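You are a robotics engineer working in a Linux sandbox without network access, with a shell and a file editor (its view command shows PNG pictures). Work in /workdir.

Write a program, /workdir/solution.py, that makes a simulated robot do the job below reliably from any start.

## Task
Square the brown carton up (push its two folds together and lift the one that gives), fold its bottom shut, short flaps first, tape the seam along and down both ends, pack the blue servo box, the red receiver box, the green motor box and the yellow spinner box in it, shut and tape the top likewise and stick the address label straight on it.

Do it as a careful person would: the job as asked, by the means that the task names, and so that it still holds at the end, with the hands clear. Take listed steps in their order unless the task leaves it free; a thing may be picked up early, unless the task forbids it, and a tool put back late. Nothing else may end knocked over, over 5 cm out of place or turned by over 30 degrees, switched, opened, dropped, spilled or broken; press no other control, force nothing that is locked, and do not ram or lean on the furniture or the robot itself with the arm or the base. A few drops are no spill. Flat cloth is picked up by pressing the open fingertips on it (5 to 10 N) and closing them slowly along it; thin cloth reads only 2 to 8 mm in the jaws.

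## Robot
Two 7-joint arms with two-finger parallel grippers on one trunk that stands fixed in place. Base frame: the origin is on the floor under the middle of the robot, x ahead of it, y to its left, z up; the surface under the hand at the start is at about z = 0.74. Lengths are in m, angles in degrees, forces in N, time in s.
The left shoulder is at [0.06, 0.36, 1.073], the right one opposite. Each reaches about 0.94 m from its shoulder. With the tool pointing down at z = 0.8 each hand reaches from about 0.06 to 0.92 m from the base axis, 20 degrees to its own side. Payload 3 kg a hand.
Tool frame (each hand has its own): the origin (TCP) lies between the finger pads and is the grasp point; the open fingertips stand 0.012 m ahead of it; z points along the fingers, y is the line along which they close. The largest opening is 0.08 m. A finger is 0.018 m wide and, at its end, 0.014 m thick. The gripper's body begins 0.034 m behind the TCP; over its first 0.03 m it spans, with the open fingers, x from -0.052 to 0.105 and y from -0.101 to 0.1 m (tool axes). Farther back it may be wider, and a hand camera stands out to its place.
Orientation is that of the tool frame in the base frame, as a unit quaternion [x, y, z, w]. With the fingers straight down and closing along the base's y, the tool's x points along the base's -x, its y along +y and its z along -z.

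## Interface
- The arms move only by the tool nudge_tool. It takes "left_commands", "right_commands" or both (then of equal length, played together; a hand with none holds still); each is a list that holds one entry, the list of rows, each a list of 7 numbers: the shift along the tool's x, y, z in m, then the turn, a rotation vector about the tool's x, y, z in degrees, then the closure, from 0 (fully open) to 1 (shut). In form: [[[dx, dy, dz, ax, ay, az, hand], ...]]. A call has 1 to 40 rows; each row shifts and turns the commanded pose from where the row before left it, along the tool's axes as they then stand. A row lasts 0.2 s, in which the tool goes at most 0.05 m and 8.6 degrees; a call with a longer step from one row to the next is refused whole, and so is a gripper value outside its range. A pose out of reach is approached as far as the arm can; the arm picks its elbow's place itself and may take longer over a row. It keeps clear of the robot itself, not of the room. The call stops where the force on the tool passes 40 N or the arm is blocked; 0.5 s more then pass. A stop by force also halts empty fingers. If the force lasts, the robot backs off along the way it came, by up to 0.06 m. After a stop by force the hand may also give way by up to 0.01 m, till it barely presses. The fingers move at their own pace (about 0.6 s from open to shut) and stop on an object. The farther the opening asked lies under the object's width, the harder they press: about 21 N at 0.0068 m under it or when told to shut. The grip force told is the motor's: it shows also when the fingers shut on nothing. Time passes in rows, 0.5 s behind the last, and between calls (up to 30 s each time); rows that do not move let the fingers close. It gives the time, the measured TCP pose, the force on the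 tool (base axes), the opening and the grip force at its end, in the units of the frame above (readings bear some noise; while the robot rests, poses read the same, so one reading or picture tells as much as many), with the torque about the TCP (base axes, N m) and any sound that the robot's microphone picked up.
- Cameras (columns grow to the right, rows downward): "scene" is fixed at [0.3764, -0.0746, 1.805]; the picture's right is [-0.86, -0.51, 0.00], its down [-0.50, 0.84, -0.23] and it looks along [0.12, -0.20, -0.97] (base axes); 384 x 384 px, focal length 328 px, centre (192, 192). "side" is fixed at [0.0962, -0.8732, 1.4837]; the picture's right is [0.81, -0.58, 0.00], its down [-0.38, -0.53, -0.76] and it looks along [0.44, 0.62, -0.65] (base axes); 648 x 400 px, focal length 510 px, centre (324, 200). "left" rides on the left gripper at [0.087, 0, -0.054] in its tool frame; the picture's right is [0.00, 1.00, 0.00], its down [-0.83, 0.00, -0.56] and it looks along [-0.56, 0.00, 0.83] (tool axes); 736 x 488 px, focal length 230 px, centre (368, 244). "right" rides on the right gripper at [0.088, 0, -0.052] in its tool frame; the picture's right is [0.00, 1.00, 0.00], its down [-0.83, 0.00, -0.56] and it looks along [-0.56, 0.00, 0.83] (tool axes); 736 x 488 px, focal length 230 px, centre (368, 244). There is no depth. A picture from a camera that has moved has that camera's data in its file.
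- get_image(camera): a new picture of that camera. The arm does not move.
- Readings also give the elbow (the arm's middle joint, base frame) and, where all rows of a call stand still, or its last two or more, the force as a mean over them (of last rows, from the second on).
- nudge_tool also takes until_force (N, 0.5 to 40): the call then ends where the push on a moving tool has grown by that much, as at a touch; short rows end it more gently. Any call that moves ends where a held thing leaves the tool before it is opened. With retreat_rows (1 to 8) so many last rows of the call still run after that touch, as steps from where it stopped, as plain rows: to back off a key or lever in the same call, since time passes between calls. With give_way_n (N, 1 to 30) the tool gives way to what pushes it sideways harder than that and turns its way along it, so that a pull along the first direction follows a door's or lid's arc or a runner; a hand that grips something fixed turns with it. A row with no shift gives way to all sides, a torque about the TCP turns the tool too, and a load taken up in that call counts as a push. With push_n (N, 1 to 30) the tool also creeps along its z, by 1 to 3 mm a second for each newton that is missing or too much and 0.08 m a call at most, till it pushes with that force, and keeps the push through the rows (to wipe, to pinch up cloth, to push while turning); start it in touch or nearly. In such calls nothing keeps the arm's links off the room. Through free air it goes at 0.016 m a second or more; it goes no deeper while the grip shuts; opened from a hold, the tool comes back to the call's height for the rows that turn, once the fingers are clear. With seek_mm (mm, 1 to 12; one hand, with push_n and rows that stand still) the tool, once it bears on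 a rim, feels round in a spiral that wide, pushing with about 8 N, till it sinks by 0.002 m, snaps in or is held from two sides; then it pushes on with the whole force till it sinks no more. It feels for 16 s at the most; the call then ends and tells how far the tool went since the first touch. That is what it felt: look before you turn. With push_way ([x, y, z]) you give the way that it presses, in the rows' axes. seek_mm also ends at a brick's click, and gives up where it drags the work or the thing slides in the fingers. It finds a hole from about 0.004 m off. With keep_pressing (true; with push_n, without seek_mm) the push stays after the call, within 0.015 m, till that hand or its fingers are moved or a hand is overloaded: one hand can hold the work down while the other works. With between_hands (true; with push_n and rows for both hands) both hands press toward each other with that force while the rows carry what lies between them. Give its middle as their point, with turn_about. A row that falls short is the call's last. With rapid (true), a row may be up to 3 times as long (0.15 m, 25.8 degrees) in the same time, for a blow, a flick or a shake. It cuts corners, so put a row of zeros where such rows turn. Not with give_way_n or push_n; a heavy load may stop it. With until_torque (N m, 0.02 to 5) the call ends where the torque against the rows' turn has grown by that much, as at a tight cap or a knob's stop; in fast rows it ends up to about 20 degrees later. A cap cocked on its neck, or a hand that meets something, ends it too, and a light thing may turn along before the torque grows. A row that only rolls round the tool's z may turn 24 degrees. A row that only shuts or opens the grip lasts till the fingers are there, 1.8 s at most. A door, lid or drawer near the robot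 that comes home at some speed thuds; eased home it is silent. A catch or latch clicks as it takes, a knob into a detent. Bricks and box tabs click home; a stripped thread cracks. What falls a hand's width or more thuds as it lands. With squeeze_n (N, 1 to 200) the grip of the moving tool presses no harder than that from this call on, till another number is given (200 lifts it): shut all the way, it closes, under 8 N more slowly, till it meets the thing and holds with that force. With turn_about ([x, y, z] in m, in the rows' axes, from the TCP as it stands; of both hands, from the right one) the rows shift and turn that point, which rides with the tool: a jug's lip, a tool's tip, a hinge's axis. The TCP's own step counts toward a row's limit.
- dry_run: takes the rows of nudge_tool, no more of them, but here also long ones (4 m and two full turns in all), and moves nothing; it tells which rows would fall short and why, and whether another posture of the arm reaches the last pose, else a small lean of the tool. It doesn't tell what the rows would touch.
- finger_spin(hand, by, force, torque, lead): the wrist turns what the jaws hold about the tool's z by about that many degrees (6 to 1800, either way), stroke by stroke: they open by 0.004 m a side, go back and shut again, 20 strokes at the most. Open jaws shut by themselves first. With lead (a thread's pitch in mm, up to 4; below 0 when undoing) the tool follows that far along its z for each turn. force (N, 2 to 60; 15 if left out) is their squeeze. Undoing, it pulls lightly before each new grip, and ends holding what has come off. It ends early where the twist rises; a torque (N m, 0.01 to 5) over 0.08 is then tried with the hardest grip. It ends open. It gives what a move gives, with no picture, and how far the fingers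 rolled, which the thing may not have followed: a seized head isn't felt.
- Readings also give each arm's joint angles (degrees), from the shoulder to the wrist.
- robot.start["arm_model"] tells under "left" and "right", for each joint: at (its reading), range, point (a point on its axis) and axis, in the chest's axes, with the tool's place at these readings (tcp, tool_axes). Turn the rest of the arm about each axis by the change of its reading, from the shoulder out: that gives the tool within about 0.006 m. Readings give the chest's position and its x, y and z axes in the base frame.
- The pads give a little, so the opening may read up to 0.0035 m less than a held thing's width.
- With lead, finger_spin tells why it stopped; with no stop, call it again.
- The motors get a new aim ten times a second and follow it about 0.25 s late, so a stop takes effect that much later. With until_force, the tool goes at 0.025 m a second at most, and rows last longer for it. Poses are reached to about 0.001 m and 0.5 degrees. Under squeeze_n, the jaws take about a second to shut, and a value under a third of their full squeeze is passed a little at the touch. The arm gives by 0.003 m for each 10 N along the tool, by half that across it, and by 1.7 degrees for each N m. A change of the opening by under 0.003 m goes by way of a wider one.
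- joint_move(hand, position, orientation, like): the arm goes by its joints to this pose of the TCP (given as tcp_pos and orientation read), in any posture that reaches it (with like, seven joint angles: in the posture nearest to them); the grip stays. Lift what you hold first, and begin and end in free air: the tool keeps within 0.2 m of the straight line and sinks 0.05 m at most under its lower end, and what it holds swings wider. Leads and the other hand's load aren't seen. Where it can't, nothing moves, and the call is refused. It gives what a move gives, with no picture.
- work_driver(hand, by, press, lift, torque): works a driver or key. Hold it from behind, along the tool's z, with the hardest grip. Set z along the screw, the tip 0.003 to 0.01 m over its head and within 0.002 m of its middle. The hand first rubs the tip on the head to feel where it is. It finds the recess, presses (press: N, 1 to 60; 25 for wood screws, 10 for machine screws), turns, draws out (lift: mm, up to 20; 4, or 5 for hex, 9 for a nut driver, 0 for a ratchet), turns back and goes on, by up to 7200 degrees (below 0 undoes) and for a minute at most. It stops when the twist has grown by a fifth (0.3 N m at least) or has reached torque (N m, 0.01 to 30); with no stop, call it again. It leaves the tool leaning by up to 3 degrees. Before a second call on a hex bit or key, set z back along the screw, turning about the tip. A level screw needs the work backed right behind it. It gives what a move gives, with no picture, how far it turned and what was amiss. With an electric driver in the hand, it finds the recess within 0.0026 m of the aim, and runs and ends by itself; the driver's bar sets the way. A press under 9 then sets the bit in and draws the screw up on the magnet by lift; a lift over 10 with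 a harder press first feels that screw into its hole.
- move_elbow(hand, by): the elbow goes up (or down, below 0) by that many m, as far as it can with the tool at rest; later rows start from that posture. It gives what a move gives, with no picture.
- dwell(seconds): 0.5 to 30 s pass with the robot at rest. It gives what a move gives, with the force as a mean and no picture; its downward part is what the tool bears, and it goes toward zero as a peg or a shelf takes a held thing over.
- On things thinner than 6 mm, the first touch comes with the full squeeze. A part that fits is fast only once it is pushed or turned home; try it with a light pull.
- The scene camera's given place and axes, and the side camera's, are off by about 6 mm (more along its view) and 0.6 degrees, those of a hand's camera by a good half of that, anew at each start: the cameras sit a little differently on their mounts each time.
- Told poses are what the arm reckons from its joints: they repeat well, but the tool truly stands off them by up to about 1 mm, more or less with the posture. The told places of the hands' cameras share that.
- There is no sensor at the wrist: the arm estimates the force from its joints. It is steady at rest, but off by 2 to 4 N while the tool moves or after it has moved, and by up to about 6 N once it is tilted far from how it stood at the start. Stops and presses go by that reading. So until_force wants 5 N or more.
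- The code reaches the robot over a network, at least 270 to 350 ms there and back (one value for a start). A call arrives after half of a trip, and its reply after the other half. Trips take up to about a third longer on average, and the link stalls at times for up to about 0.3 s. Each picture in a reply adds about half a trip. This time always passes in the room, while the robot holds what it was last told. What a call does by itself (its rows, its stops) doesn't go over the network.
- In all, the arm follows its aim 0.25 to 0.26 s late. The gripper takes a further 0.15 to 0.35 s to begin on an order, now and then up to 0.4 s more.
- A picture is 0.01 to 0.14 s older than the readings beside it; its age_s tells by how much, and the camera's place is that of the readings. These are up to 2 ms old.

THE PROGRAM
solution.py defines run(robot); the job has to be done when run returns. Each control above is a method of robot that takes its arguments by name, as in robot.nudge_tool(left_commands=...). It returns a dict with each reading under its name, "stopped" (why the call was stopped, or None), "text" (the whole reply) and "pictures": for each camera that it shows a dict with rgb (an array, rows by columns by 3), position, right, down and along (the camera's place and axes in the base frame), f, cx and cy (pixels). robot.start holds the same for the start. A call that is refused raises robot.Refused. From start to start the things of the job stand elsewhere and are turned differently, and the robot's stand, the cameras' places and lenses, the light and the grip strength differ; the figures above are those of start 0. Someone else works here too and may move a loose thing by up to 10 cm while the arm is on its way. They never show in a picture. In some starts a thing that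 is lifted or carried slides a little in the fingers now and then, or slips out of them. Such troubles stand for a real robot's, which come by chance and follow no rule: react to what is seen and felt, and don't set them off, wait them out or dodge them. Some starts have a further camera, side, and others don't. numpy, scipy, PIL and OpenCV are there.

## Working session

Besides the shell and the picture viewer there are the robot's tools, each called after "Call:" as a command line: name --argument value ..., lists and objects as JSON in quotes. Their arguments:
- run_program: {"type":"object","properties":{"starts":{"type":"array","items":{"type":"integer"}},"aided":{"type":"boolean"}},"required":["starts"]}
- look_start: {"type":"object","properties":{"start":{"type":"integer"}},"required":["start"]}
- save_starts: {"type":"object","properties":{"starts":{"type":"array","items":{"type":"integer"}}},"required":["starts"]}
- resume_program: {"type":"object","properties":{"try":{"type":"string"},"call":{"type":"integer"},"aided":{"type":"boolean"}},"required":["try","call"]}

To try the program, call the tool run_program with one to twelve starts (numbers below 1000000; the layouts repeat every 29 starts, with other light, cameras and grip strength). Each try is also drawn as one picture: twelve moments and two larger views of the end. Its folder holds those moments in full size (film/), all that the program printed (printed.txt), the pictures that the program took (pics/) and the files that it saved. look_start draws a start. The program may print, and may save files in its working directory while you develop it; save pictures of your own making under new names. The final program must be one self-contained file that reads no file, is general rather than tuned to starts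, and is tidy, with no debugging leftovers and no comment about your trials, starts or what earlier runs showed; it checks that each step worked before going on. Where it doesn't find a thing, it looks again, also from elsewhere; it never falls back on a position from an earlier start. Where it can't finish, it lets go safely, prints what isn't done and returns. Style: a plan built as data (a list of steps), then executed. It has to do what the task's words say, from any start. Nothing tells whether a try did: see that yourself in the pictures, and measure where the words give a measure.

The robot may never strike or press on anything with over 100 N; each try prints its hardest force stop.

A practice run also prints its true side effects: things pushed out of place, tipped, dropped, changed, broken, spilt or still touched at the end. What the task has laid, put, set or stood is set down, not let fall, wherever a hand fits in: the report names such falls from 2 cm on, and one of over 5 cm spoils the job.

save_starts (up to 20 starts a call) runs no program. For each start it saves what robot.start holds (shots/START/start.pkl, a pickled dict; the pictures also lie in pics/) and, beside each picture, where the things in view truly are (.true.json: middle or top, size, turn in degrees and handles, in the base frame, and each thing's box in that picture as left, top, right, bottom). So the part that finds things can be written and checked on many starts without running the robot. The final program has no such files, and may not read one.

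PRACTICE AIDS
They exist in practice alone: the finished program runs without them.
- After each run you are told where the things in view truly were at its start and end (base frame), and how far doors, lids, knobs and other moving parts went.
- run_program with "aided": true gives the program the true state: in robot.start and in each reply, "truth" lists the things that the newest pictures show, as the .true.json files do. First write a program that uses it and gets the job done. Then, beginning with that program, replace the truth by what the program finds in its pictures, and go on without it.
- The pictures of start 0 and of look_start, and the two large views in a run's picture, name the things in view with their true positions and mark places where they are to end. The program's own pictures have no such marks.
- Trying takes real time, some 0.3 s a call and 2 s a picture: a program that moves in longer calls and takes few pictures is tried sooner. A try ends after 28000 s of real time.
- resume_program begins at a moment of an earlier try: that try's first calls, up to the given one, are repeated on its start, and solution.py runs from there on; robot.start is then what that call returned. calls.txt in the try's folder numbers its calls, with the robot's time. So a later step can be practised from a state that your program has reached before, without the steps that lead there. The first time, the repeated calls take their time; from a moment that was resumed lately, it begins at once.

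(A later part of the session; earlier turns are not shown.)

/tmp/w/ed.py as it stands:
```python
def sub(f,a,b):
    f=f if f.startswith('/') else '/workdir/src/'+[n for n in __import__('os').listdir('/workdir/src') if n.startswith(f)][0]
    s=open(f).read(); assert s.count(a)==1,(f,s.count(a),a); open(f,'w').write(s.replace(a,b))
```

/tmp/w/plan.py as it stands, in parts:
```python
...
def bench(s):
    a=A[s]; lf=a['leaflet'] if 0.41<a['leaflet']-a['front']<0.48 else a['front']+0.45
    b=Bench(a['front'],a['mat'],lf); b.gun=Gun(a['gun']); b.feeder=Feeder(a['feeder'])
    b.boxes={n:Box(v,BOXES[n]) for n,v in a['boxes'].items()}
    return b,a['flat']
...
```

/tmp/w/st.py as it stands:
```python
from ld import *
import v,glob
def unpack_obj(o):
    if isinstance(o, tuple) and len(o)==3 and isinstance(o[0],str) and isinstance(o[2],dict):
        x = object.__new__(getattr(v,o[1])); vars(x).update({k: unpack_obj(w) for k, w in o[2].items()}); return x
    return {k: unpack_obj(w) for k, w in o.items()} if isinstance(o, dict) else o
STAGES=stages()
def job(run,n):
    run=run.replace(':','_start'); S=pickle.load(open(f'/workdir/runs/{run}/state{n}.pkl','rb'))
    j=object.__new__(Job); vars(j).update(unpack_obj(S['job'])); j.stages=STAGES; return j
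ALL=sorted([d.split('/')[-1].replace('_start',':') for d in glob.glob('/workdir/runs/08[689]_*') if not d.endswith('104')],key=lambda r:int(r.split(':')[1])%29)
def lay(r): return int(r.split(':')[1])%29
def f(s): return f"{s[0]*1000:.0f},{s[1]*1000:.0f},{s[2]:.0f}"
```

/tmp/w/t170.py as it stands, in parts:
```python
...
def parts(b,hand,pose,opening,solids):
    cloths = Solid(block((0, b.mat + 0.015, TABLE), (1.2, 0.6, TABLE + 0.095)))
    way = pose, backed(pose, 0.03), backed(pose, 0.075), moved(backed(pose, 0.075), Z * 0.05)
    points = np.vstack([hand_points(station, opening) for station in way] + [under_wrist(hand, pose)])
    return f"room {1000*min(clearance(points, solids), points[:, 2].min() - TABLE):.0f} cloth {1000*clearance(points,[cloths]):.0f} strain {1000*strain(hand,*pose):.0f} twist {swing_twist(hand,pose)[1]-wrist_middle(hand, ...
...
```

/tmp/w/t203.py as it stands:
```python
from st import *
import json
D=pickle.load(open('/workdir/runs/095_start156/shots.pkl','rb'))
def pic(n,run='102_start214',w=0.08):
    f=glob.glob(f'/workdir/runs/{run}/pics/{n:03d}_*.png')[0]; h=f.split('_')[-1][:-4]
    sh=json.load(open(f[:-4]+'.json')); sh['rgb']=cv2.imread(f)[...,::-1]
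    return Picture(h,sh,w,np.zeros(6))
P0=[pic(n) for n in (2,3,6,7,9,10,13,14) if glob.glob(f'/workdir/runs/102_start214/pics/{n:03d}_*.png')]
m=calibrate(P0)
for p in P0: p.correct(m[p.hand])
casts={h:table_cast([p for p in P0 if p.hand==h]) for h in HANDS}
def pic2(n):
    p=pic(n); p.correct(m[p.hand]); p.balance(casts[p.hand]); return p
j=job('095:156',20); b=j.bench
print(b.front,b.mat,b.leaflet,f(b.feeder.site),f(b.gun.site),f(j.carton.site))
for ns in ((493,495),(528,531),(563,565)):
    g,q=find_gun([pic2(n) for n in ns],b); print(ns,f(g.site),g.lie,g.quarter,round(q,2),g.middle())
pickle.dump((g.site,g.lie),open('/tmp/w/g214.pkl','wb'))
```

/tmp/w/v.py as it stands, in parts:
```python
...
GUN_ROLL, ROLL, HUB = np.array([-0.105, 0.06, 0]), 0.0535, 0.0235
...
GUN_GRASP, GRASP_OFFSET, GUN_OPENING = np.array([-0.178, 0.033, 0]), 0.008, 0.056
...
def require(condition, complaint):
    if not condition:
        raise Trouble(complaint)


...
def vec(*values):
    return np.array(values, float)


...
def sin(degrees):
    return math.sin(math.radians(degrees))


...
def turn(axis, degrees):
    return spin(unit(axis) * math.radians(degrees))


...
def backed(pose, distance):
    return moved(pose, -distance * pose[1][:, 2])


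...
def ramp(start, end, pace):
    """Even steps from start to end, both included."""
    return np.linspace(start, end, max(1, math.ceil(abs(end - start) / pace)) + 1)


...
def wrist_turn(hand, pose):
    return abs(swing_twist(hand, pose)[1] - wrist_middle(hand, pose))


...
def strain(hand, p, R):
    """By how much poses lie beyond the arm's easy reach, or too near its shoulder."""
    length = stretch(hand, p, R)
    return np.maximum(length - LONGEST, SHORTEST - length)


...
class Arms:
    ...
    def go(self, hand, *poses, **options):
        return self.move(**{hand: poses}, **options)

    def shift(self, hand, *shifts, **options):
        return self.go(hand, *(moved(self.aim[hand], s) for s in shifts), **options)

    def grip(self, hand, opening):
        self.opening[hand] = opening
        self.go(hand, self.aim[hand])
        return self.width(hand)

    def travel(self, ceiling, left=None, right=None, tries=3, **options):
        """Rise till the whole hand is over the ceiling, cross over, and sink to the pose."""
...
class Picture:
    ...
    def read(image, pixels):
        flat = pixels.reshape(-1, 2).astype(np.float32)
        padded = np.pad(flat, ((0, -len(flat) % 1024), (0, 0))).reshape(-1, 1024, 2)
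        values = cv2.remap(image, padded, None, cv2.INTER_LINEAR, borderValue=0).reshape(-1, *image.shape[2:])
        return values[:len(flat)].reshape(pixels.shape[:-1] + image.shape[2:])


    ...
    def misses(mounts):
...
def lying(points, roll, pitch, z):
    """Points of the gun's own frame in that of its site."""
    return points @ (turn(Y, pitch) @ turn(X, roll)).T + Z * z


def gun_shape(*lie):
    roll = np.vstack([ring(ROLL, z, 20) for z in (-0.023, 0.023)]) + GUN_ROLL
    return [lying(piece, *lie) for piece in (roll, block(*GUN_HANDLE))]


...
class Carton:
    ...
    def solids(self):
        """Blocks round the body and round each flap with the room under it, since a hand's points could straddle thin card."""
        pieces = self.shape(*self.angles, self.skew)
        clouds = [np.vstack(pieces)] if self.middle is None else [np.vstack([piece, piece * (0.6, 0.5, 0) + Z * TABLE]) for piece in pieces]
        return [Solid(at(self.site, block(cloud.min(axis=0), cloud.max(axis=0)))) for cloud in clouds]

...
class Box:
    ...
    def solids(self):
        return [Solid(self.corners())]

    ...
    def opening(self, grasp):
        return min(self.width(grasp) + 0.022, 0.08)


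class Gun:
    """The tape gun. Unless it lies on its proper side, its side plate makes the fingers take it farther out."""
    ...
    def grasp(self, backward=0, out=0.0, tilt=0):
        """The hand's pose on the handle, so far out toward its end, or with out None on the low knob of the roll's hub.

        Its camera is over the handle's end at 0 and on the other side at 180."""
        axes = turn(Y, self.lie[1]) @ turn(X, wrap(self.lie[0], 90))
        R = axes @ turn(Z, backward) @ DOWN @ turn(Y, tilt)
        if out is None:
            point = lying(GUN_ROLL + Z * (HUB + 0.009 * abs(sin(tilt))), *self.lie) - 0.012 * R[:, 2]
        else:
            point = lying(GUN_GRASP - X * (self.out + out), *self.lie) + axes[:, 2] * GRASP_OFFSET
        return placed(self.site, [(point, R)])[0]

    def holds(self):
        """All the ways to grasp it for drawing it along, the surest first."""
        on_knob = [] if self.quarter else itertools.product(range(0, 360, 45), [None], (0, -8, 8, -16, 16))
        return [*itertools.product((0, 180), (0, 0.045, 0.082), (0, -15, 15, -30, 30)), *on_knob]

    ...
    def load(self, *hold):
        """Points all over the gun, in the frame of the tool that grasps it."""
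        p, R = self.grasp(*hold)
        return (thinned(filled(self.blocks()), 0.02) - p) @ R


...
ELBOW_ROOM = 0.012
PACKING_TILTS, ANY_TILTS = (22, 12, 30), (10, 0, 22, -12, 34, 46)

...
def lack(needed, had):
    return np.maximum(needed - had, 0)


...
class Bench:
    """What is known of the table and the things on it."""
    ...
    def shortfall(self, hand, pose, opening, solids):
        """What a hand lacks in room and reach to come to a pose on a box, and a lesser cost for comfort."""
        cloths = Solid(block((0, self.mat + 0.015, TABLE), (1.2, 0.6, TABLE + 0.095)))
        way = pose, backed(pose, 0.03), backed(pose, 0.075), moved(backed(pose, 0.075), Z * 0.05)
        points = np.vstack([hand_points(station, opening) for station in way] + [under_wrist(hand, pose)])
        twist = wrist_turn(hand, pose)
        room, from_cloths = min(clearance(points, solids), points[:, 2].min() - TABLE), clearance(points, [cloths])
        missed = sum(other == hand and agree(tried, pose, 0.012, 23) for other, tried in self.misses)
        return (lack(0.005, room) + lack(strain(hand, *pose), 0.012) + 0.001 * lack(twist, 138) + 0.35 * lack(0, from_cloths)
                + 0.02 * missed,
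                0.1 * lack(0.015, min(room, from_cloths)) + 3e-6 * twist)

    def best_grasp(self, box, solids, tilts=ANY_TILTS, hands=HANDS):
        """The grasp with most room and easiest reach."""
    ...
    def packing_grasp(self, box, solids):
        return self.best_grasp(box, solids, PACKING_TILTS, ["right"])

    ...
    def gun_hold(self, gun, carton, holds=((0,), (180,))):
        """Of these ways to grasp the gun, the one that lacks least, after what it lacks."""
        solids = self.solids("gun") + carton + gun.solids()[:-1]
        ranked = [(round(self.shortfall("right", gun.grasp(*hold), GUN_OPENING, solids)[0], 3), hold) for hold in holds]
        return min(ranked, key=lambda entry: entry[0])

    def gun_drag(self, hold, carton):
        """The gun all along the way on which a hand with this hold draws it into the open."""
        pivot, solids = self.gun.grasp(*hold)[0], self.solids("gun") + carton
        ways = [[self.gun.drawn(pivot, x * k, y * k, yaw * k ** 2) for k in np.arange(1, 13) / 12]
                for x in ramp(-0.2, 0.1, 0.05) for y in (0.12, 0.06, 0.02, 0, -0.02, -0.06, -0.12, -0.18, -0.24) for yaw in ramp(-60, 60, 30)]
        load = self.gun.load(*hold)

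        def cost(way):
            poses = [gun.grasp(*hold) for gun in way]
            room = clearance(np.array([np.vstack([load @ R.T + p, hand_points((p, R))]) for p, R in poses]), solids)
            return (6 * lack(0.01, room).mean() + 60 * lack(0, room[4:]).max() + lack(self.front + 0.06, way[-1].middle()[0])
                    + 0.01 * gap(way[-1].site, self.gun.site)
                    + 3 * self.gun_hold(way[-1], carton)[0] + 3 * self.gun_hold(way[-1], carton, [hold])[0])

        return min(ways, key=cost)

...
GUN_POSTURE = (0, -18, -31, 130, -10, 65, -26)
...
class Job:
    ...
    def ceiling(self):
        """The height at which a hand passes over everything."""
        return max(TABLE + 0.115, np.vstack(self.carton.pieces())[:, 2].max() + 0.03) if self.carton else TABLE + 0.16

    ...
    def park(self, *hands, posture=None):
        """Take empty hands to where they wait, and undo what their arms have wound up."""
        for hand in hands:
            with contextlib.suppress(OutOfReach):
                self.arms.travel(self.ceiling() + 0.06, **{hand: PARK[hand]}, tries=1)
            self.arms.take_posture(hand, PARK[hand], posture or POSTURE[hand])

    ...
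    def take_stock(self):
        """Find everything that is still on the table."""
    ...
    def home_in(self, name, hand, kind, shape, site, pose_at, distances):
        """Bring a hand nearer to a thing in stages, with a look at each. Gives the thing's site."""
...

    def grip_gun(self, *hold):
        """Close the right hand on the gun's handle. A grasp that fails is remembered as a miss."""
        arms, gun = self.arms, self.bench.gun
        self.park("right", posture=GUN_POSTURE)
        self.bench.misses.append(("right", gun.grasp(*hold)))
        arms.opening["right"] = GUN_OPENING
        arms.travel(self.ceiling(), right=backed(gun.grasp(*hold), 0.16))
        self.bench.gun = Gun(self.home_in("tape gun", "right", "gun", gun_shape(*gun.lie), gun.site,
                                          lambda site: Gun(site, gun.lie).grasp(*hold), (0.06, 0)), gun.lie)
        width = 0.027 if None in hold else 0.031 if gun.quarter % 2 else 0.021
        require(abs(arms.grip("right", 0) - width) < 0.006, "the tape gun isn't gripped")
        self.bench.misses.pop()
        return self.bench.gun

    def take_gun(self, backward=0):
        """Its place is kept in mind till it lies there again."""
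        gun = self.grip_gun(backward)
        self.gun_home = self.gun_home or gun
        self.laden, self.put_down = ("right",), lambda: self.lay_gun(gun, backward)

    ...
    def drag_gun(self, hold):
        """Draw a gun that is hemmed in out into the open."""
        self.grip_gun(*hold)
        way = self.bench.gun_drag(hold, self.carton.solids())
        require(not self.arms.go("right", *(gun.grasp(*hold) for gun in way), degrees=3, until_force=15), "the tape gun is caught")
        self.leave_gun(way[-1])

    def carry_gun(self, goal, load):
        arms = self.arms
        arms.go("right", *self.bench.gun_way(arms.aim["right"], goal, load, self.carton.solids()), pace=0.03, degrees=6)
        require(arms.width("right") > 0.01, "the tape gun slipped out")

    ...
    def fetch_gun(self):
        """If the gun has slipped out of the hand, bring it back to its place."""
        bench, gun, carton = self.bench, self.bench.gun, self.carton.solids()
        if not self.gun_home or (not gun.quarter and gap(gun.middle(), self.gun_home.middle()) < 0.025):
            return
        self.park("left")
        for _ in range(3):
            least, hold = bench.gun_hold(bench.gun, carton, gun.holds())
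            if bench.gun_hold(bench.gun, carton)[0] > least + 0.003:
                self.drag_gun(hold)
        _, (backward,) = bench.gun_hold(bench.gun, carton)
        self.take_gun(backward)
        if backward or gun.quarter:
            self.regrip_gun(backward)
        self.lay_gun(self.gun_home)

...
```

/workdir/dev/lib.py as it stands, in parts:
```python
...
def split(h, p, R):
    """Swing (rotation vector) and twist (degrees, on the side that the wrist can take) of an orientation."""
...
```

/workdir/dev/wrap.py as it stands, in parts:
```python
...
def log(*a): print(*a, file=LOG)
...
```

View /tmp/w/o.png

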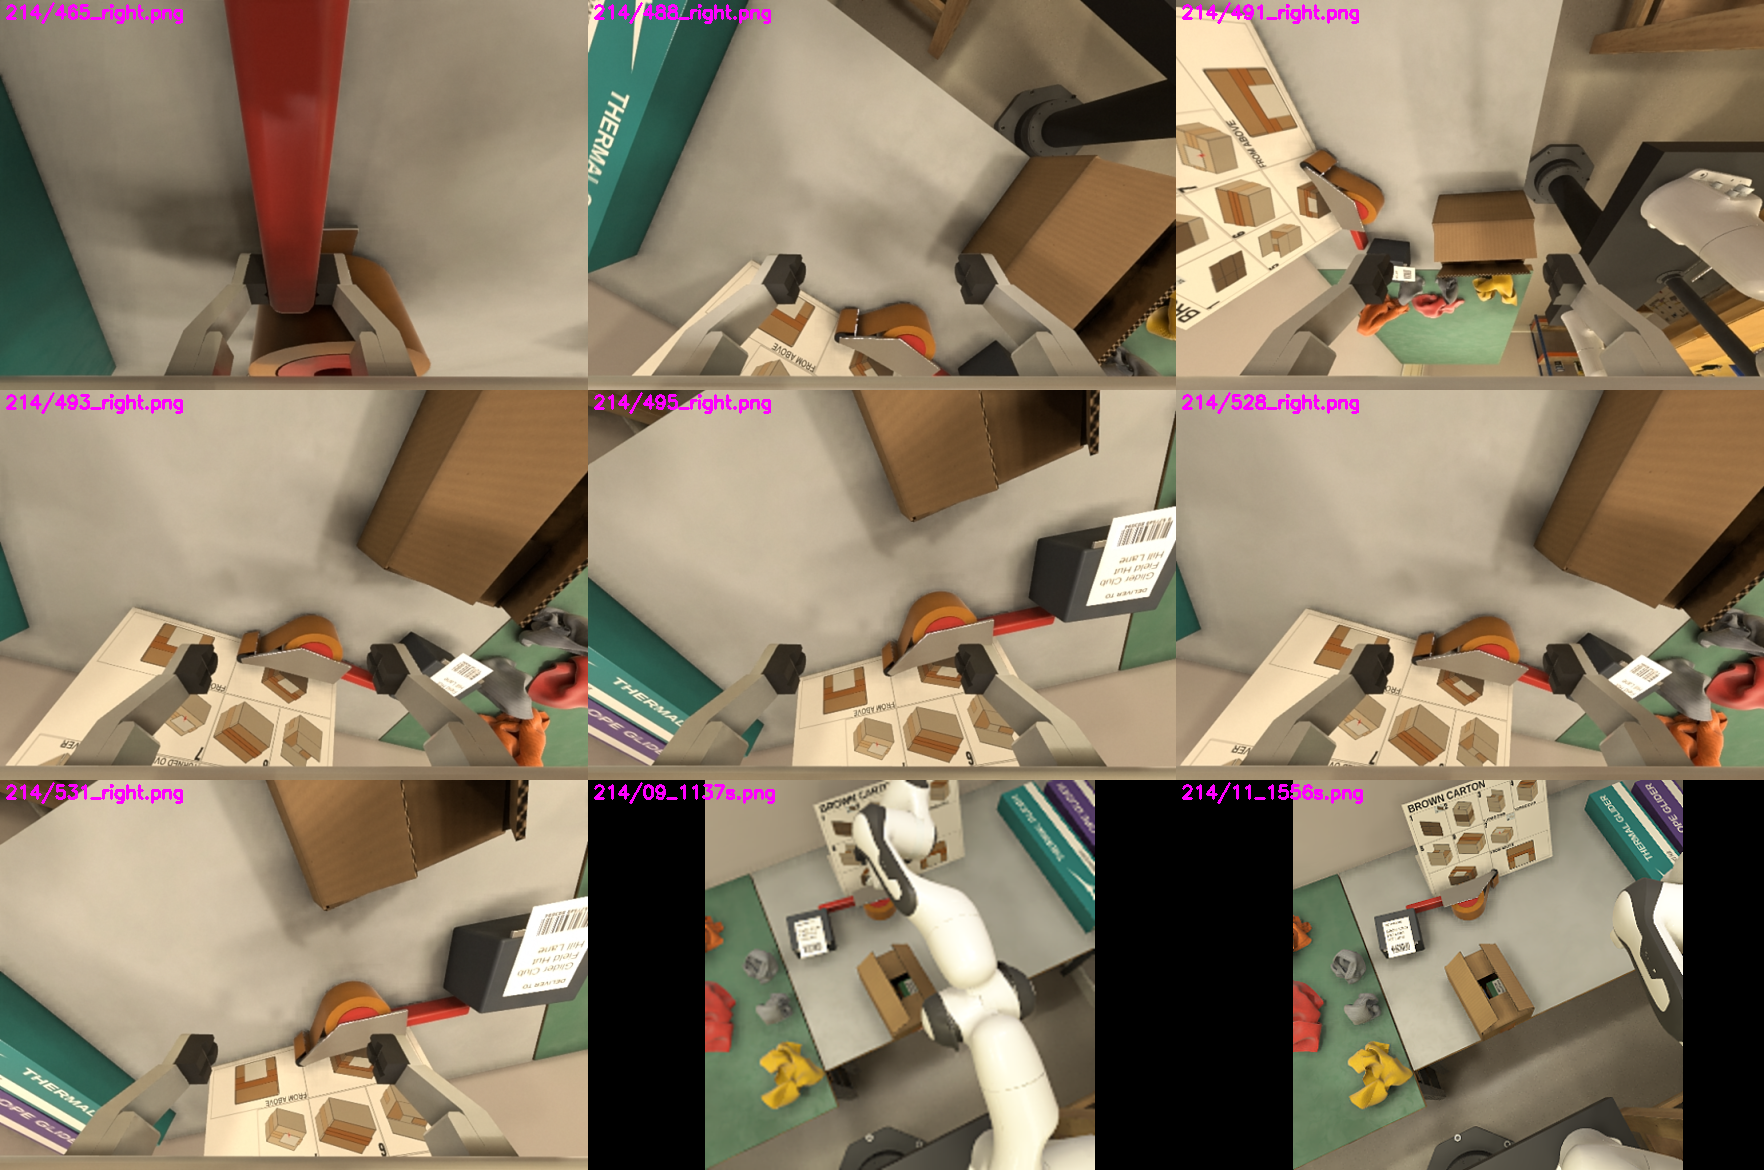

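```bash
cd /tmp/w; grep -n "GUN_GRASP\b\|GUN_HANDLE\|GUN_ROLL\b\|^GUN_\|^HUB\|GRASP_OFFSET" /workdir/src/p[123]*.py | head -20; cat > t204.py <<'E'
from t170 import *
j=job('095:156',20); b=j.bench; b.misses=[]
site,lie=pickle.load(open('g214.pkl','rb')); g=b.gun=Gun(site,lie)
carton=j.carton.solids(); solids=b.solids('gun')+carton+g.solids()[:-1]
def rolled(hold,roll):
    p,R=g.grasp(*hold); return p,R@turn(X,roll)
R=[]
for hold in g.holds():
  for roll in (0,-10,10,-20,20,-28,28):
    pose=rolled(hold,roll)
    R.append((b.shortfall('right',pose,GUN_OPENING,solids)[0],hold,roll,pose[0].round(3),parts(b,'right',pose,GUN_OPENING,solids),round(1000*strain('right',*backed(pose,0.16)))))
for r in sorted(R,key=lambda r:r[0])[:14]: print(round(r[0]*1000),*r[1:])
print()
for r in sorted([r for r in R if r[2]==0],key=lambda r:r[0])[:6]: print(round(r[0]*1000),*r[1:])
print(b.gun_hold(g,carton))
E
python3 t204.py
```

```text
/workdir/src/p1_base.py:44:GUN_ROLL, ROLL, HUB = np.array([-0.105, 0.06, 0]), 0.0535, 0.0235
/workdir/src/p1_base.py:45:GUN_HANDLE = ((-0.2935, 0.0233, -0.016), (-0.1655, 0.0432, 0.015))
/workdir/src/p1_base.py:46:GUN_GRASP, GRASP_OFFSET, GUN_OPENING = np.array([-0.178, 0.033, 0]), 0.008, 0.056
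/workdir/src/p1_base.py:48:GUN_LIES = (0, 0, TABLE + 0.029), (-184, -3, TABLE + 0.027), (-90, -21.5, TABLE + 0.148)
/workdir/src/p2_vision.py:233:    roll = np.vstack([ring(ROLL, z, 20) for z in (-0.023, 0.023)]) + GUN_ROLL
/workdir/src/p2_vision.py:234:    return [lying(piece, *lie) for piece in (roll, block(*GUN_HANDLE))]
/workdir/src/p3_poses.py:104:    return vec(x, 0, z) + axes @ (GUN_GRASP + Z * GRASP_OFFSET), axes @ DOWN
/workdir/src/p3_poses.py:112:    return HANDOVER - Y * (GRASP_OFFSET + away), frame(Y, turn(Y, -backward) @ Z)
28 (180, 0, -15) 28 [ 0.898 -0.282  0.767] room -23 cloth 216 strain -2 twist 29 -90
29 (180, 0, -30) 28 [ 0.898 -0.282  0.767] room -24 cloth 227 strain -6 twist 28 -102
30 (180, 0, 0) 28 [ 0.898 -0.282  0.767] room -25 cloth 193 strain 6 twist 29 -70
35 (180, 0.045, -15) 28 [ 0.905 -0.238  0.764] room -30 cloth 171 strain 10 twist 25 -79
36 (180, 0.045, -30) 28 [ 0.905 -0.238  0.764] room -31 cloth 183 strain 4 twist 24 -95
40 (180, 0, 15) 28 [ 0.898 -0.282  0.767] room -30 cloth 156 strain 17 twist 30 -43
40 (180, 0, -30) 20 [ 0.898 -0.282  0.767] room -35 cloth 232 strain 10 twist 30 -60
41 (180, 0.082, -30) 28 [ 0.911 -0.201  0.762] room -34 cloth 146 strain 14 twist 22 -88
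42 (0, 0, 15) -28 [ 0.898 -0.282  0.767] room -23 cloth 164 strain -2 twist -151 -90
42 (0, 0, 0) -28 [ 0.898 -0.282  0.767] room -25 cloth 143 strain 6 twist -151 -70
42 (180, 0, -15) 20 [ 0.898 -0.282  0.767] room -34 cloth 218 strain 15 twist 30 -48
43 (0, 0, 30) -28 [ 0.898 -0.282  0.767] room -24 cloth 190 strain -6 twist -152 -102
44 (180, 0.045, 0) 28 [ 0.905 -0.238  0.764] room -32 cloth 151 strain 19 twist 26 -55
50 (180, 0.082, -15) 28 [ 0.911 -0.201  0.762] room -36 cloth 135 strain 21 twist 23 -68

111 (180, 0, -30) 0 [ 0.898 -0.282  0.767] room -50 cloth 238 strain 68 twist 36 63
114 (180, 0.045, -30) 0 [ 0.905 -0.238  0.764] room -45 cloth 194 strain 75 twist 33 65
116 (0, 0, 30) 0 [ 0.898 -0.282  0.767] room -50 cloth 202 strain 68 twist -144 63
117 (180, 0, -15) 0 [ 0.898 -0.282  0.767] room -49 cloth 222 strain 75 twist 33 76
122 (180, 0.045, -15) 0 [ 0.905 -0.238  0.764] room -44 cloth 177 strain 85 twist 31 83
122 (0, 0.045, 30) 0 [ 0.905 -0.238  0.764] room -45 cloth 158 strain 75 twist -147 65
(np.float64(0.129), (180,))
```

```bash
cd /workdir; sed -n 324,340p src/p6_job.py; cat dev/build.py; ls dev; sed -n '/^def lying/,/^def /p' src/p*.py; sed -n '/^def find_gun/,/^def /p' src/p*.py
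```

```text
    def slide_carton(self):
        """Draw the flat carton under two fingertips to the place where it is opened."""
        self.see_carton()
        arms, start, goal = self.arms, self.carton.site, self.sites["lying"]
        if gap(start, goal) < 0.012 or self.carton.angles[0] > 15:
            return
        self.reach(start, right=on_flat(0.07), opening=0.08)
        self.confirm_carton("right")
        arms.move(right=placed(start, [on_flat(0.015)]))
        arms.move(right=placed(start, [on_flat(-0.004)]), pace=0.004)
        arms.move(right=[placed(site, [on_flat(-0.004)])[0] for site in self.bench.slide(start, goal)], pace=0.012, degrees=3)
        arms.shift("right", Z * 0.03, pace=0.01)
        self.carton.site = goal
        self.see_carton()
        self.make_room()
        require(gap(self.carton.site, self.sites["lying"]) < 0.012, "the flat carton didn't follow the fingers")

#!/usr/bin/env python3
"""build.py final | build.py [key=value ...]"""
import sys, glob, json, py_compile, re
src = ''.join(open(f).read() for f in sorted(glob.glob('/workdir/src/p*.py')))
open('/tmp/w/v.py', 'w').write(src)
if sys.argv[1:] != ['final']:
    conf = {k: (int(v) if v.isdigit() else v) for k, v in (a.split('=') for a in sys.argv[1:])}
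    src += open('/workdir/dev/wrap.py').read().replace('@CONF@', json.dumps(conf))
    if 'resume' in conf:
        for r in conf['resume'].split(','): print(r, [l.strip() for l in open(f"/workdir/runs/{r}/log.txt") if l.startswith(f"==== {conf.get('state', conf['step'])} ")][:1])
open('/workdir/solution.py', 'w').write(src); py_compile.compile('/workdir/solution.py', doraise=True)
build.py
e1.py
e10.py
e11.py
e12.py
e13.py
e14.py
e15.py
e16.py
e17.py
e18.py
e19.py
e2.py
e20.py
e21.py
e22.py
e23.py
e24.py
e25.py
e3.py
e4.py
e5.py
e6.py
e7.py
e8.py
e8b.py
e9.py
exp.py
lay.py
lg
lib.py
map.py
mk.sh
mock.py
mont.py
pic.py
wrap.py
def lying(points, roll, pitch, z):
    """Points of the gun's own frame in that of its site."""
    return points @ (turn(Y, pitch) @ turn(X, roll)).T + Z * z


def gun_shape(*lie):
def find_gun(pictures, bench):
    """The gun on its proper side, or else in any way that it may have fallen."""
    def fits(lie, region, seen):
        return [(Gun(site, lie), support) for site, support in find(seen, "gun", gun_shape(*lie), np.arange(-180, 180, 6), region, count=2)]

    def tilted(gun):
        values, support = fit(pictures, "gun", standing(gun_shape), (*gun.site, *gun.lie), SITE_SPREAD + (6, 6, 0.015))
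        return Gun(values[:3], values[3:]), support - 0.08

    usual = bench.front + 0.05, bench.front + 0.65, -1.0, -0.35
    best = likeliest(fits(GUN_LIES[0], usual, [picture for picture in pictures if picture.hand == "right"]))
    if best[1] >= 0.6:
        return best
    anywhere = bench.front - 0.1, bench.front + 0.65, -1.0, bench.mat - 0.22
    found = [entry for lie in GUN_LIES for entry in fits(lie, anywhere, pictures)]
    return likeliest([best] + found + [tilted(gun) for gun, _ in found])


def find_feeder(pictures, bench):
```

```bash
cd /workdir; cat dev/wrap.py; sed -n '1,200p' src/p5_eyes.py | sed -n '/^class Eyes/,/^def /p' | head -60
```

```text
# ================================================================ development wrapper
import pickle, sys, os, time, json
CONF = json.loads('@CONF@')
BIN = open('shots.bin', 'wb')
LOG = open('log.txt', 'w', buffering=1)
def log(*a): print(*a, file=LOG)
def mm(v, k=1000, d=0): return ",".join(f"{x*k:.{d}f}" for x in v)
def thing(T, name): return next((t for t in T or [] if t['name'] == name), None)

SEEN = {}
def brief(T):
    out = ''
    for s, key in brief_all(T):
        if SEEN.get(key) != s.replace('-0 ', '0 '): out += s
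        SEEN[key] = s.replace('-0 ', '0 ')
    return out

def brief_all(T):
    for t in sorted(T or [], key=lambda t: t['name']):
        n = t['name']; s = ''
        if n == 'brown carton': s += f"C[{mm(t['centre'])} y{t['yaw']:.0f} t{t['tilt']}] "
        elif n.startswith('brown carton') and 'now' in t:
            w = n.split()[2:]; s += w[0][0].upper() + w[1][0] + f"={t['now']:.0f} "
        elif 'centre' in t and (n.endswith(' box') or 'gun' in n or 'label' in n):
            s += f"{'gun' if 'gun' in n else n[:3]}[{mm(t['centre'])} y{t.get('yaw', 0):.0f} t{t.get('tilt')}] "
        yield s, n

class Spy:
    def __init__(self, robot):
        self.robot, self.start, self.Refused, self.n, self.truth, self.last = robot, robot.start, robot.Refused, 0, robot.start.get('truth'), robot.start
        self.shots, self.peak = [], 0
    def __getattr__(self, name):
        def call(**k):
            self.n += 1
            r = getattr(self.robot, name)(**k)
            self.truth = r.get('truth', self.truth)
            who = next((f.f_code.co_name + ':' + str(f.f_lineno) for f in frames() if isinstance(f.f_locals.get('self'), Job) and f.f_code.co_name not in ('reach', 'carry', 'look_from', 'park', 'lay')), '')
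            s = f"[{self.n}] {name[:5]} {who}"
            if name == 'get_image':
                shot = r['pictures'][k['camera']]; png = cv2.imencode('.png', np.asarray(shot['rgb'], np.uint8), [cv2.IMWRITE_PNG_COMPRESSION, 1])[1].tobytes()
                shot = {**shot, 'rgb': (BIN.tell(), len(png))}; BIN.write(png)
                self.shots.append(dict(n=self.n, hand=k['camera'], shot=shot, who=who, truth=r.get('truth'), reading={a: b for a, b in self.last.items() if a not in ('pictures', 'truth', 'arm_model', 'text')}))
            elif 'clock' in r:
                self.last = r
                s += f" t{r['clock']:.0f}"
                for h in HANDS:
                    if name != 'nudge_tool' or h + '_commands' in k:
                        s += f" |{h[0].upper()} {mm(r[h+'_tcp_pos'])} F{mm(r[h+'_contact_force'],1)} w{r[h+'_width']*1000:.1f} q{mm(r[h+'_joint angles'],1)}"
                    self.peak = max(self.peak, np.linalg.norm(r[h + '_contact_force']))
                if r['stopped']: s += ' STOP ' + str(r['stopped'])
                s += ''.join(' <' + l + '>' for l in r['text'].split('\n') if 'heard' in l or 'out of reach' in l)
            t = brief(r.get('truth'))
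            if t or name != 'get_image': log(s + (' ## ' + t if t else ''))
            return r
        return call

def frames():
    f = sys._getframe(1)
    while f: yield f; f = f.f_back

def true_carton(T, like):
    f = thing(T, 'brown carton')
    if not f: return None
    if like.middle is None:
        w = thing(T, 'brown carton left wall') or thing(T, 'brown carton right wall')
        b = thing(T, 'brown carton back wall')
        angle = w['now'] if w and 'left' in w['name'] else 180 - b['now'] if b else like.angles[0]
        return Carton((*f['centre'][:2], wrap(f['yaw'] + 90)), None, [angle])
    other = thing(T, 'brown carton back wall') or thing(T, 'brown carton inside')
    if not other: return None
    a = turn(Z, f['yaw']) @ Y
    c = (vec(*f['centre']) + other['centre']) / 2 if 'centre' in other else vec(*f['centre']) + a * np.sign(a @ (vec(*other['top']) - f['centre'])) * WIDTH
    site = vec(c[0], c[1], like.site[2] + wrap(f['yaw'] - like.site[2], 180))
    angles = like.angles.copy()
    for t in T:
        if t['name'].startswith('brown carton') and t['name'].endswith('flap') and t['pivot'][2] > c[2]:
            d = turn(Z, site[2]).T @ (vec(*t['pivot']) - c)
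            angles[int(d[0] > 0) if abs(d[0]) > abs(d[1]) else 2 + int(d[1] > 0)] = t['now']
    return Carton(site, like.middle, angles)

def pack_obj(o):
    if isinstance(o, (Carton, Box, Gun, Feeder, Bench)): return ('@', type(o).__name__, {k: pack_obj(v) for k, v in vars(o).items()})
    return {k: pack_obj(v) for k, v in o.items()} if isinstance(o, dict) else o
def unpack_obj(o):
    if isinstance(o, tuple) and len(o) == 3 and isinstance(o[0], str) and o[0] == '@':
        x = object.__new__(globals()[o[1]]); vars(x).update({k: unpack_obj(v) for k, v in o[2].items()}); return x
    return {k: unpack_obj(v) for k, v in o.items()} if isinstance(o, dict) else o

def dump_state(job):
    return dict(n=job.arms.robot.n, opening=job.arms.opening, aim=job.arms.aim, mounts=job.eyes.mounts, casts=job.eyes.casts,
                job=pack_obj({k: v for k, v in vars(job).items() if k not in ('arms', 'eyes', 'stages', 'put_down', 'crease_heights')}))

def load_state(job, S):
    job.arms.robot.n = S['n']; job.arms.opening, job.arms.aim = S['opening'], S['aim']
    job.eyes.mounts, job.eyes.casts = S['mounts'], S['casts']
    if 'job' in S:
        vars(job).update(unpack_obj(S['job'])); vars(job.bench).setdefault('misses', []); g = job.bench.gun; job.bench.gun = g if hasattr(g, 'lie') else Gun(g.site); return
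    job.carton = Carton(**S['carton']); b = S['bench']
    job.bench = Bench(b['front'], b['mat'], b['leaflet']); job.bench.gun = Gun(b['gun']); job.bench.feeder = Feeder(b['feeder'])
    job.bench.boxes = {k: Box(**v) for k, v in b['boxes'].items()}; job.sites = S['rest']['sites']
    job.packed = {k: Box((0, 0, 0), BOXES[k]) for k in S['rest']['packed']}

_see, _stock, _seek, _fit, _cover, _attempt = Job.see_carton, Job.take_stock, Carton.seek, fit, tape_cover, attempt
def fit(*a, **k):
    v, q = _fit(*a, **k); f = sys._getframe(1)
    if isinstance(f.f_locals.get('self'), Job) or sys._getframe(2).f_code.co_name in ('confirm_carton', 'take_label', 'press_label'):
        log(f"   FIT {a[1]} {mm(v[:2])} {v[2]:.1f} q{q:.2f} d {mm(v[:2]-a[3][:2])} {v[2]-a[3][2]:.1f}")
    return v, q
_slide = Eyes.slide_of
def slide_of(self, *a, **k):
    v, q = _slide(self, *a, **k); log(f"   SLIDE {a[1]} {mm(v[:2],1000,1)} {v[2]:.1f} q{q:.2f}"); return v, q
Eyes.slide_of = slide_of
def seek(self, *a, **k):
    c, q = _seek(self, *a, **k); seek.q = q; return c, q
def tape_cover(*a):
    r = _cover(*a); log('   TAPE', np.round(r, 2)); return r
def see(job):
    spy, belief = job.arms.robot, pickle.loads(pickle.dumps(vars(job.carton)))
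    try: return _see(job)
    finally:
        c = job.carton; t = true_carton(spy.truth, c)
        spy.shots[-1]['belief'] = belief; spy.shots[-1]['true'] = t and dict(vars(t))
        s = f"   SEE {mm(c.site[:2])} y{c.site[2]:.1f} a{mm(c.angles,1)} sk{c.skew:.0f} q{getattr(seek, 'q', 0):.2f}"
        if t:
            e = c.site - t.site; s += f" err {mm(e[:2],1000,1)} y{e[2]:.1f} true {mm(t.angles,1)}" + (' BAD' if np.abs(e * (1, 1, 0.0015)).max() > 0.0035 else '')
        log(s)
def stock(job):
    _stock(job); b = job.bench; f = lambda v: f"{mm(v[:2])},{v[2]:.0f}"
    log(f"   STOCK front {b.front:.3f} mat {b.mat:.3f} leaflet {b.leaflet:.3f} carton {f(job.carton.site)} gun {f(b.gun.site)} {np.round(b.gun.lie,3)} feeder {f(b.feeder.site)}",
        *(f"{k}{'*' * (k in job.packed)} {f(v.site)} h{v.size[2]*1000:.0f} z{v.base*1000:.0f}" for k, v in {**b.boxes, **job.packed}.items()))
Job.see_carton, Job.take_stock, Carton.seek = see, stock, seek
PLAN[0] = PLAN[0]._replace(action=stock)
ATTEMPTS = CONF.get('attempts', ATTEMPTS)
_run, _Job = run, Job

def run(robot):
    global attempt, Job, PLAN
    spy = Spy(robot); job = _Job(spy); first = CONF.get('step', 0); names = [s.name for s in PLAN]
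    if CONF.get('resume'):
        states = [pickle.load(open(f"/workdir/runs/{r}/state{CONF.get('state', first)}.pkl", 'rb')) for r in CONF['resume'].split(',')]
        load_state(job, min(states, key=lambda S: sum(np.linalg.norm(S['aim'][h][0] - job.arms.pose(h)[0]) for h in HANDS)))
    if CONF.get('recover'):
        job.gun_home = job.bench.gun if CONF['recover'] == 'gun' else None; job.sought = CONF.get('sought')
        job.arms.aim = {h: job.arms.pose(h) for h in HANDS}; job.arms.opening = {h: job.arms.width(h) for h in HANDS}
        job.carton.angles[2:] = CONF.get('flaps', job.carton.angles[2]); job.recover()
    PLAN = [s._replace(back=min(s.back, i)) for i, s in enumerate(PLAN[first:CONF.get('last', 99) + 1])]
    def attempt(robot, name, action, *arguments):
        index = names.index(name) if name in names else 99
        if index < 99 and not os.path.exists(f'state{index}.pkl'): pickle.dump(dump_state(job), open(f'state{index}.pkl', 'wb'))
        log(f"==== {index} {name} after call {spy.n} cpu {time.process_time():.0f}"); spy.peak = 0
        def logged(*a):
            try: action(*a)
            except Exception as e: log('   TROUBLE', repr(e)[:150]); raise
        ok = _attempt(robot, name, logged, *arguments)
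        log(f"   peak {spy.peak:.0f}", {k: np.round(v, 3).tolist() for k, v in job.sites.items()} if index == 1 else '')
        return ok
    _Job.__new__ = lambda *a: job; _Job.__init__ = lambda *a: None
    try: _run(spy)
    finally:
        pickle.dump(dump_state(job), open(f'state{first + len(PLAN)}.pkl', 'wb'))
        BIN.close()
        pickle.dump(dict(shots=spy.shots, mounts=job.eyes.mounts, casts=job.eyes.casts), open('shots.pkl', 'wb'))
class Eyes:
    """The cameras on the hands."""

    def __init__(self, robot, arms):
        self.robot, self.arms = robot, arms
        self.mounts, self.casts = {hand: np.zeros(6) for hand in HANDS}, {}

    def look(self, *hands, hiding=True):
        """Pictures by these hands' cameras; what the other hand may cover is left out."""
        pictures = [Picture(hand, self.robot.get_image(camera=hand)["pictures"][hand], self.arms.width(hand), self.mounts[hand])
                    for hand in hands]
        for picture in pictures if self.casts else ():
            other = HANDS[picture.hand == "left"]
            points = hand_points(self.arms.pose(other), self.arms.width(other))
            ahead = points[(points - picture.eye) @ picture.axes[:, 2] > 0.02]
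            picture.hide([ahead] if hiding and len(ahead) else [])
            picture.balance(self.casts[picture.hand])
        return pictures

    def survey(self, ceiling):
        """Pictures of the whole table. The first survey also calibrates the cameras."""
        pictures = []
        self.arms.opening.update(left=0.08, right=0.08)
        for pair in SURVEY:
            self.arms.travel(ceiling, *pair)
            pictures += self.look(*HANDS)
        if not self.casts:
            self.mounts = calibrate(pictures)
            for picture in pictures:
                picture.correct(self.mounts[picture.hand])
            self.casts = {hand: table_cast([p for p in pictures if p.hand == hand]) for hand in HANDS}
            for picture in pictures:
                picture.balance(self.casts[picture.hand])
        return pictures

    def slide_of(self, picture, kind, corners, bend, turns=(0,)):
        """How a thing has slid in the right hand, as (x, z, turn about y), and the support.

        Its corners are given in the tool's frame. It may also have bent or twisted about the axis bend.
        """
        p, R = self.arms.pose("right")

        def model(values):
            x, z, pitch, y, bent = values
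            return [p + (corners @ (turn(Y, pitch) @ turn(bend, bent)).T + vec(x, y, z)) @ R.T]

        values, support = likeliest((fit([picture], kind, model, vec(0, 0, degrees, 0, 0), (0.006, 0.005, 5, 0.001, 2),
                                         (24, 16, 12, 8, 5, 3, 3)) for degrees in turns), 0.85)
        return values[:3], support


def likeliest(candidates, enough=1.0):
```

```bash
cd /tmp/w; cat > e103.py <<'E'
from ed import sub
sub('p4', '''        """The hand's pose on the handle, so far out toward its end, or with out None on the low knob of the roll's hub.

        Its camera is over the handle's end at 0 and on the other side at 180."""''',
'''        """The hand's pose on the handle, so far out toward its end, or with out None on the roll's hub.

        Its camera is over the handle's end at 0 and on the other side at 180. On the proper side the hub has a low
        knob to grip; on the other, the fingertips press into it."""''')
sub('p4', '''            point = lying(GUN_ROLL + Z * (HUB + 0.009 * abs(sin(tilt))), *self.lie) - 0.012 * R[:, 2]''',
'''            height = -0.017 if self.quarter else HUB + 0.009 * abs(sin(tilt))
            point = lying(GUN_ROLL + Z * height, *self.lie) - 0.012 * R[:, 2]''')
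sub('p4', '''        on_knob = [] if self.quarter else itertools.product(range(0, 360, 45), [None], (0, -8, 8, -16, 16))
        return [*itertools.product((0, 180), (0, 0.045, 0.082), (0, -15, 15, -30, 30)), *on_knob]''',
'''        on_hub = [] if self.quarter % 2 else itertools.product(range(0, 360, 45), [None], (0, -8, 8, -16, 16))
        return [*itertools.product((0, 180), (0, 0.045, 0.082), (0, -15, 15, -30, 30)), *on_hub]''')
sub('p4', '''    def gun_drag(self, hold, carton):''','''    def gun_drag(self, hold, carton, yaws=(-60, -30, 0, 30, 60)):''')
sub('p4', '''for yaw in ramp(-60, 60, 30)]''','''for yaw in yaws]''')
sub('p6', '''    def grip_gun(self, *hold):
        """Close the right hand on the gun's handle. A grasp that fails is remembered as a miss."""
        arms, gun = self.arms, self.bench.gun
        self.park("right", posture=GUN_POSTURE)
        self.bench.misses.append(("right", gun.grasp(*hold)))
        arms.opening["right"] = GUN_OPENING
        arms.travel(self.ceiling(), right=backed(gun.grasp(*hold), 0.16))
        self.bench.gun = Gun(self.home_in("tape gun", "right", "gun", gun_shape(*gun.lie), gun.site,
                                          lambda site: Gun(site, gun.lie).grasp(*hold), (0.06, 0)), gun.lie)
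        width = 0.027 if None in hold else 0.031 if gun.quarter % 2 else 0.021
        require(abs(arms.grip("right", 0) - width) < 0.006, "the tape gun isn't gripped")
        self.bench.misses.pop()
        return self.bench.gun
''','''    def come_to_gun(self, hold, short=0.0):
        """Bring the open right hand to a hold on the gun, or so far short of it. The hold counts as a miss till it has worked."""
        arms, gun = self.arms, self.bench.gun
        self.park("right", posture=GUN_POSTURE)
        self.bench.misses.append(("right", gun.grasp(*hold)))
        arms.opening["right"] = GUN_OPENING
        arms.travel(self.ceiling(), right=backed(gun.grasp(*hold), 0.16))
        self.bench.gun = Gun(self.home_in("tape gun", "right", "gun", gun_shape(*gun.lie), gun.site,
                                          lambda site: backed(Gun(site, gun.lie).grasp(*hold), short), (0.06 - short, 0)), gun.lie)
        return self.bench.gun

    def grip_gun(self, *hold):
        gun = self.come_to_gun(hold)
        width = 0.027 if None in hold else 0.031 if gun.quarter % 2 else 0.021
        require(abs(self.arms.grip("right", 0) - width) < 0.006, "the tape gun isn't gripped")
        self.bench.misses.pop()
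        return gun
''')
sub('p6', '''    def carry_gun(self, goal, load):''','''    def rake_gun(self, hold):
        """Draw a gun that can't be gripped along under the fingertips, and see where that leaves it."""
        arms, gun = self.arms, self.come_to_gun(hold, 0.03)
        arms.grip("right", 0)
        require(arms.go("right", gun.grasp(*hold), pace=0.004, until_force=8), "the fingertips missed the tape gun")
        way = self.bench.gun_drag(hold, self.carton.solids(), [0])
        arms.shift("right", vec(0, 0, 0), vec(0, 0, 0), *(other.site - gun.site for other in way), pace=0.008, push_n=15)
        arms.aim["right"] = arms.pose("right")
        arms.shift("right", Z * 0.06, pace=0.015)
        self.take_stock()

    def carry_gun(self, goal, load):''')
sub('p6', '''            least, hold = bench.gun_hold(bench.gun, carton, gun.holds())
            if bench.gun_hold(bench.gun, carton)[0] > least + 0.003:
                self.drag_gun(hold)
        _, (backward,) = bench.gun_hold(bench.gun, carton)
        self.take_gun(backward)
        if backward or gun.quarter:''','''            least, hold = bench.gun_hold(bench.gun, carton, bench.gun.holds())
            if bench.gun_hold(bench.gun, carton)[0] > least + 0.003:
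                (self.rake_gun if bench.gun.quarter and None in hold else self.drag_gun)(hold)
        _, (backward,) = bench.gun_hold(bench.gun, carton)
        self.take_gun(backward)
        if backward or bench.gun.quarter:''')
sub('p4','(10, 0, 22, -12, 34, 46)','(10, 0, 22, -12, 28, 34, 46)')
sub('p4','''        twist = wrist_turn(hand, pose)
''','''        twist, beyond = wrist_turn(hand, pose), strain(hand, *pose)
''')
sub('p4','''        return (lack(0.005, room) + lack(strain(hand, *pose), 0.012) + 0.001 * lack(twist, 138) + 0.35 * lack(0, from_cloths)
                + 0.02 * missed,
                0.1 * lack(0.015, min(room, from_cloths)) + 3e-6 * twist)''','''        return (lack(0.005, room) + lack(beyond, 0.012) + 0.001 * lack(twist, 138) + 0.35 * lack(0, from_cloths) + 0.02 * missed,
                0.1 * lack(0.015, min(room, from_cloths)) + 3e-6 * twist + 0.4 * lack(beyond, 0.003) * (twist > 90))''')
E
cp v.py v_old.py; python3 e103.py; cd /workdir; python3 dev/build.py attempts=7; cd /tmp/w; cat > t205.py <<'E'
from t170 import *
j=job('095:156',20); b=j.bench; b.misses=[]
site,lie=pickle.load(open('g214.pkl','rb')); g=b.gun=Gun(site,lie)
j.carton.angles[2:]=40
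carton=j.carton.solids(); solids=b.solids('gun')+carton+g.solids()[:-1]
least,hold=b.gun_hold(g,carton,g.holds()); pose=g.grasp(*hold); print(least,hold,pose[0],pose[1][:,0],pose[1][:,2],parts(b,'right',pose,GUN_OPENING,solids))
way=b.gun_drag(hold,carton,[0]); print(way[-1].site-g.site, b.gun_hold(way[-1],carton), b.gun_hold(way[-1],carton,g.holds()))
j=job('095:170',1); b=j.bench; b.misses=[]; b.boxes['yellow'].site=vec(.823,.005,123); print(b.best_grasp(b.boxes['yellow'],b.solids('yellow')+j.carton.solids()))
# state for the resume
import json
S=pickle.load(open('/workdir/runs/095_start156/state20.pkl','rb'))
E
python3 t205.py; cat > t206.py <<'E'
from st import *
import v_old
n=ch=0
for r in ALL:
    for k in (1,14):
        try: j=job(r,k)
        except Exception as e: continue
        b=j.bench; b.misses=[]
        for name,box in b.boxes.items():
            so=b.solids(name)+j.carton.solids()
            if k==1: new=b.best_grasp(box,so); old=v_old.Bench.best_grasp(OB(b),box,so) if 0 else None
            ob=object.__new__(v_old.Bench); vars(ob).update(vars(b))
            new,old=(b.best_grasp(box,so),ob.best_grasp(box,so)) if k==1 else (b.packing_grasp(box,so),ob.packing_grasp(box,so))
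            n+=1
            if tuple(new[1:])!=tuple(old[1:]): ch+=1; print(r,k,name,f(box.site),[round(old[0]*1000,1),*old[1:]],[round(new[0]*1000,1),*new[1:]])
print(n,ch)
E
time python3 t206.py
```

```text
0.018 (90, None, -8) [ 0.857 -0.374  0.795] [-0.987  0.147 -0.07 ] [ 0.061 -0.062 -0.996] room -13 cloth 250 strain 10 twist -54
[-0.2  -0.18  0.  ] (np.float64(0.0), (0,)) (np.float64(0.0), (0, 0, 0))
Grasp(shortfall=np.float64(0.0037062980610354564), hand='left', quarter=0, tilt=28, askew=0)
086:83 1 yellow 824,4,303 [np.float64(5.8), 'left', 2, 22, 0] [np.float64(3.7), 'left', 2, 28, 0]
089:113 1 yellow 807,-50,87 [np.float64(0.0), 'right', 1, 10, 0] [np.float64(0.0), 'right', 1, 22, 0]
089:115 14 blue 769,-1,8 [np.float64(8.0), 'right', 3, 22, 12] [np.float64(9.4), 'right', 3, 30, 0]
232 3
real	1m10.281s
user	1m9.457s
sys	0m0.073s
```

```bash
cd /tmp/w; cat > t207.py <<'E'
exec(open('t203.py').read().split("j=job(")[0])
S=pickle.load(open('/workdir/runs/095_start156/state20.pkl','rb'))
S['mounts'],S['casts'],S['n']=m,casts,425
os.makedirs('/workdir/runs/x214',exist_ok=True)
pickle.dump(S,open('/workdir/runs/x214/state20.pkl','wb')); open('/workdir/runs/x214/log.txt','w').write('')
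print(m, S['job'].keys())
E
python3 t207.py; cd /workdir; python3 dev/build.py attempts=4 resume=x214 step=20 last=20 recover=gun flaps=40
```

```text
{'left': array([ 0.001,  0.   , -0.001, -0.001,  0.002,  0.003]), 'right': array([ 0.003,  0.001,  0.006, -0.003, -0.007,  0.002])} dict_keys(['sites', 'packed', 'bench', 'carton', 'doubted', 'sought', 'gun_home', 'laden'])
x214 []
```

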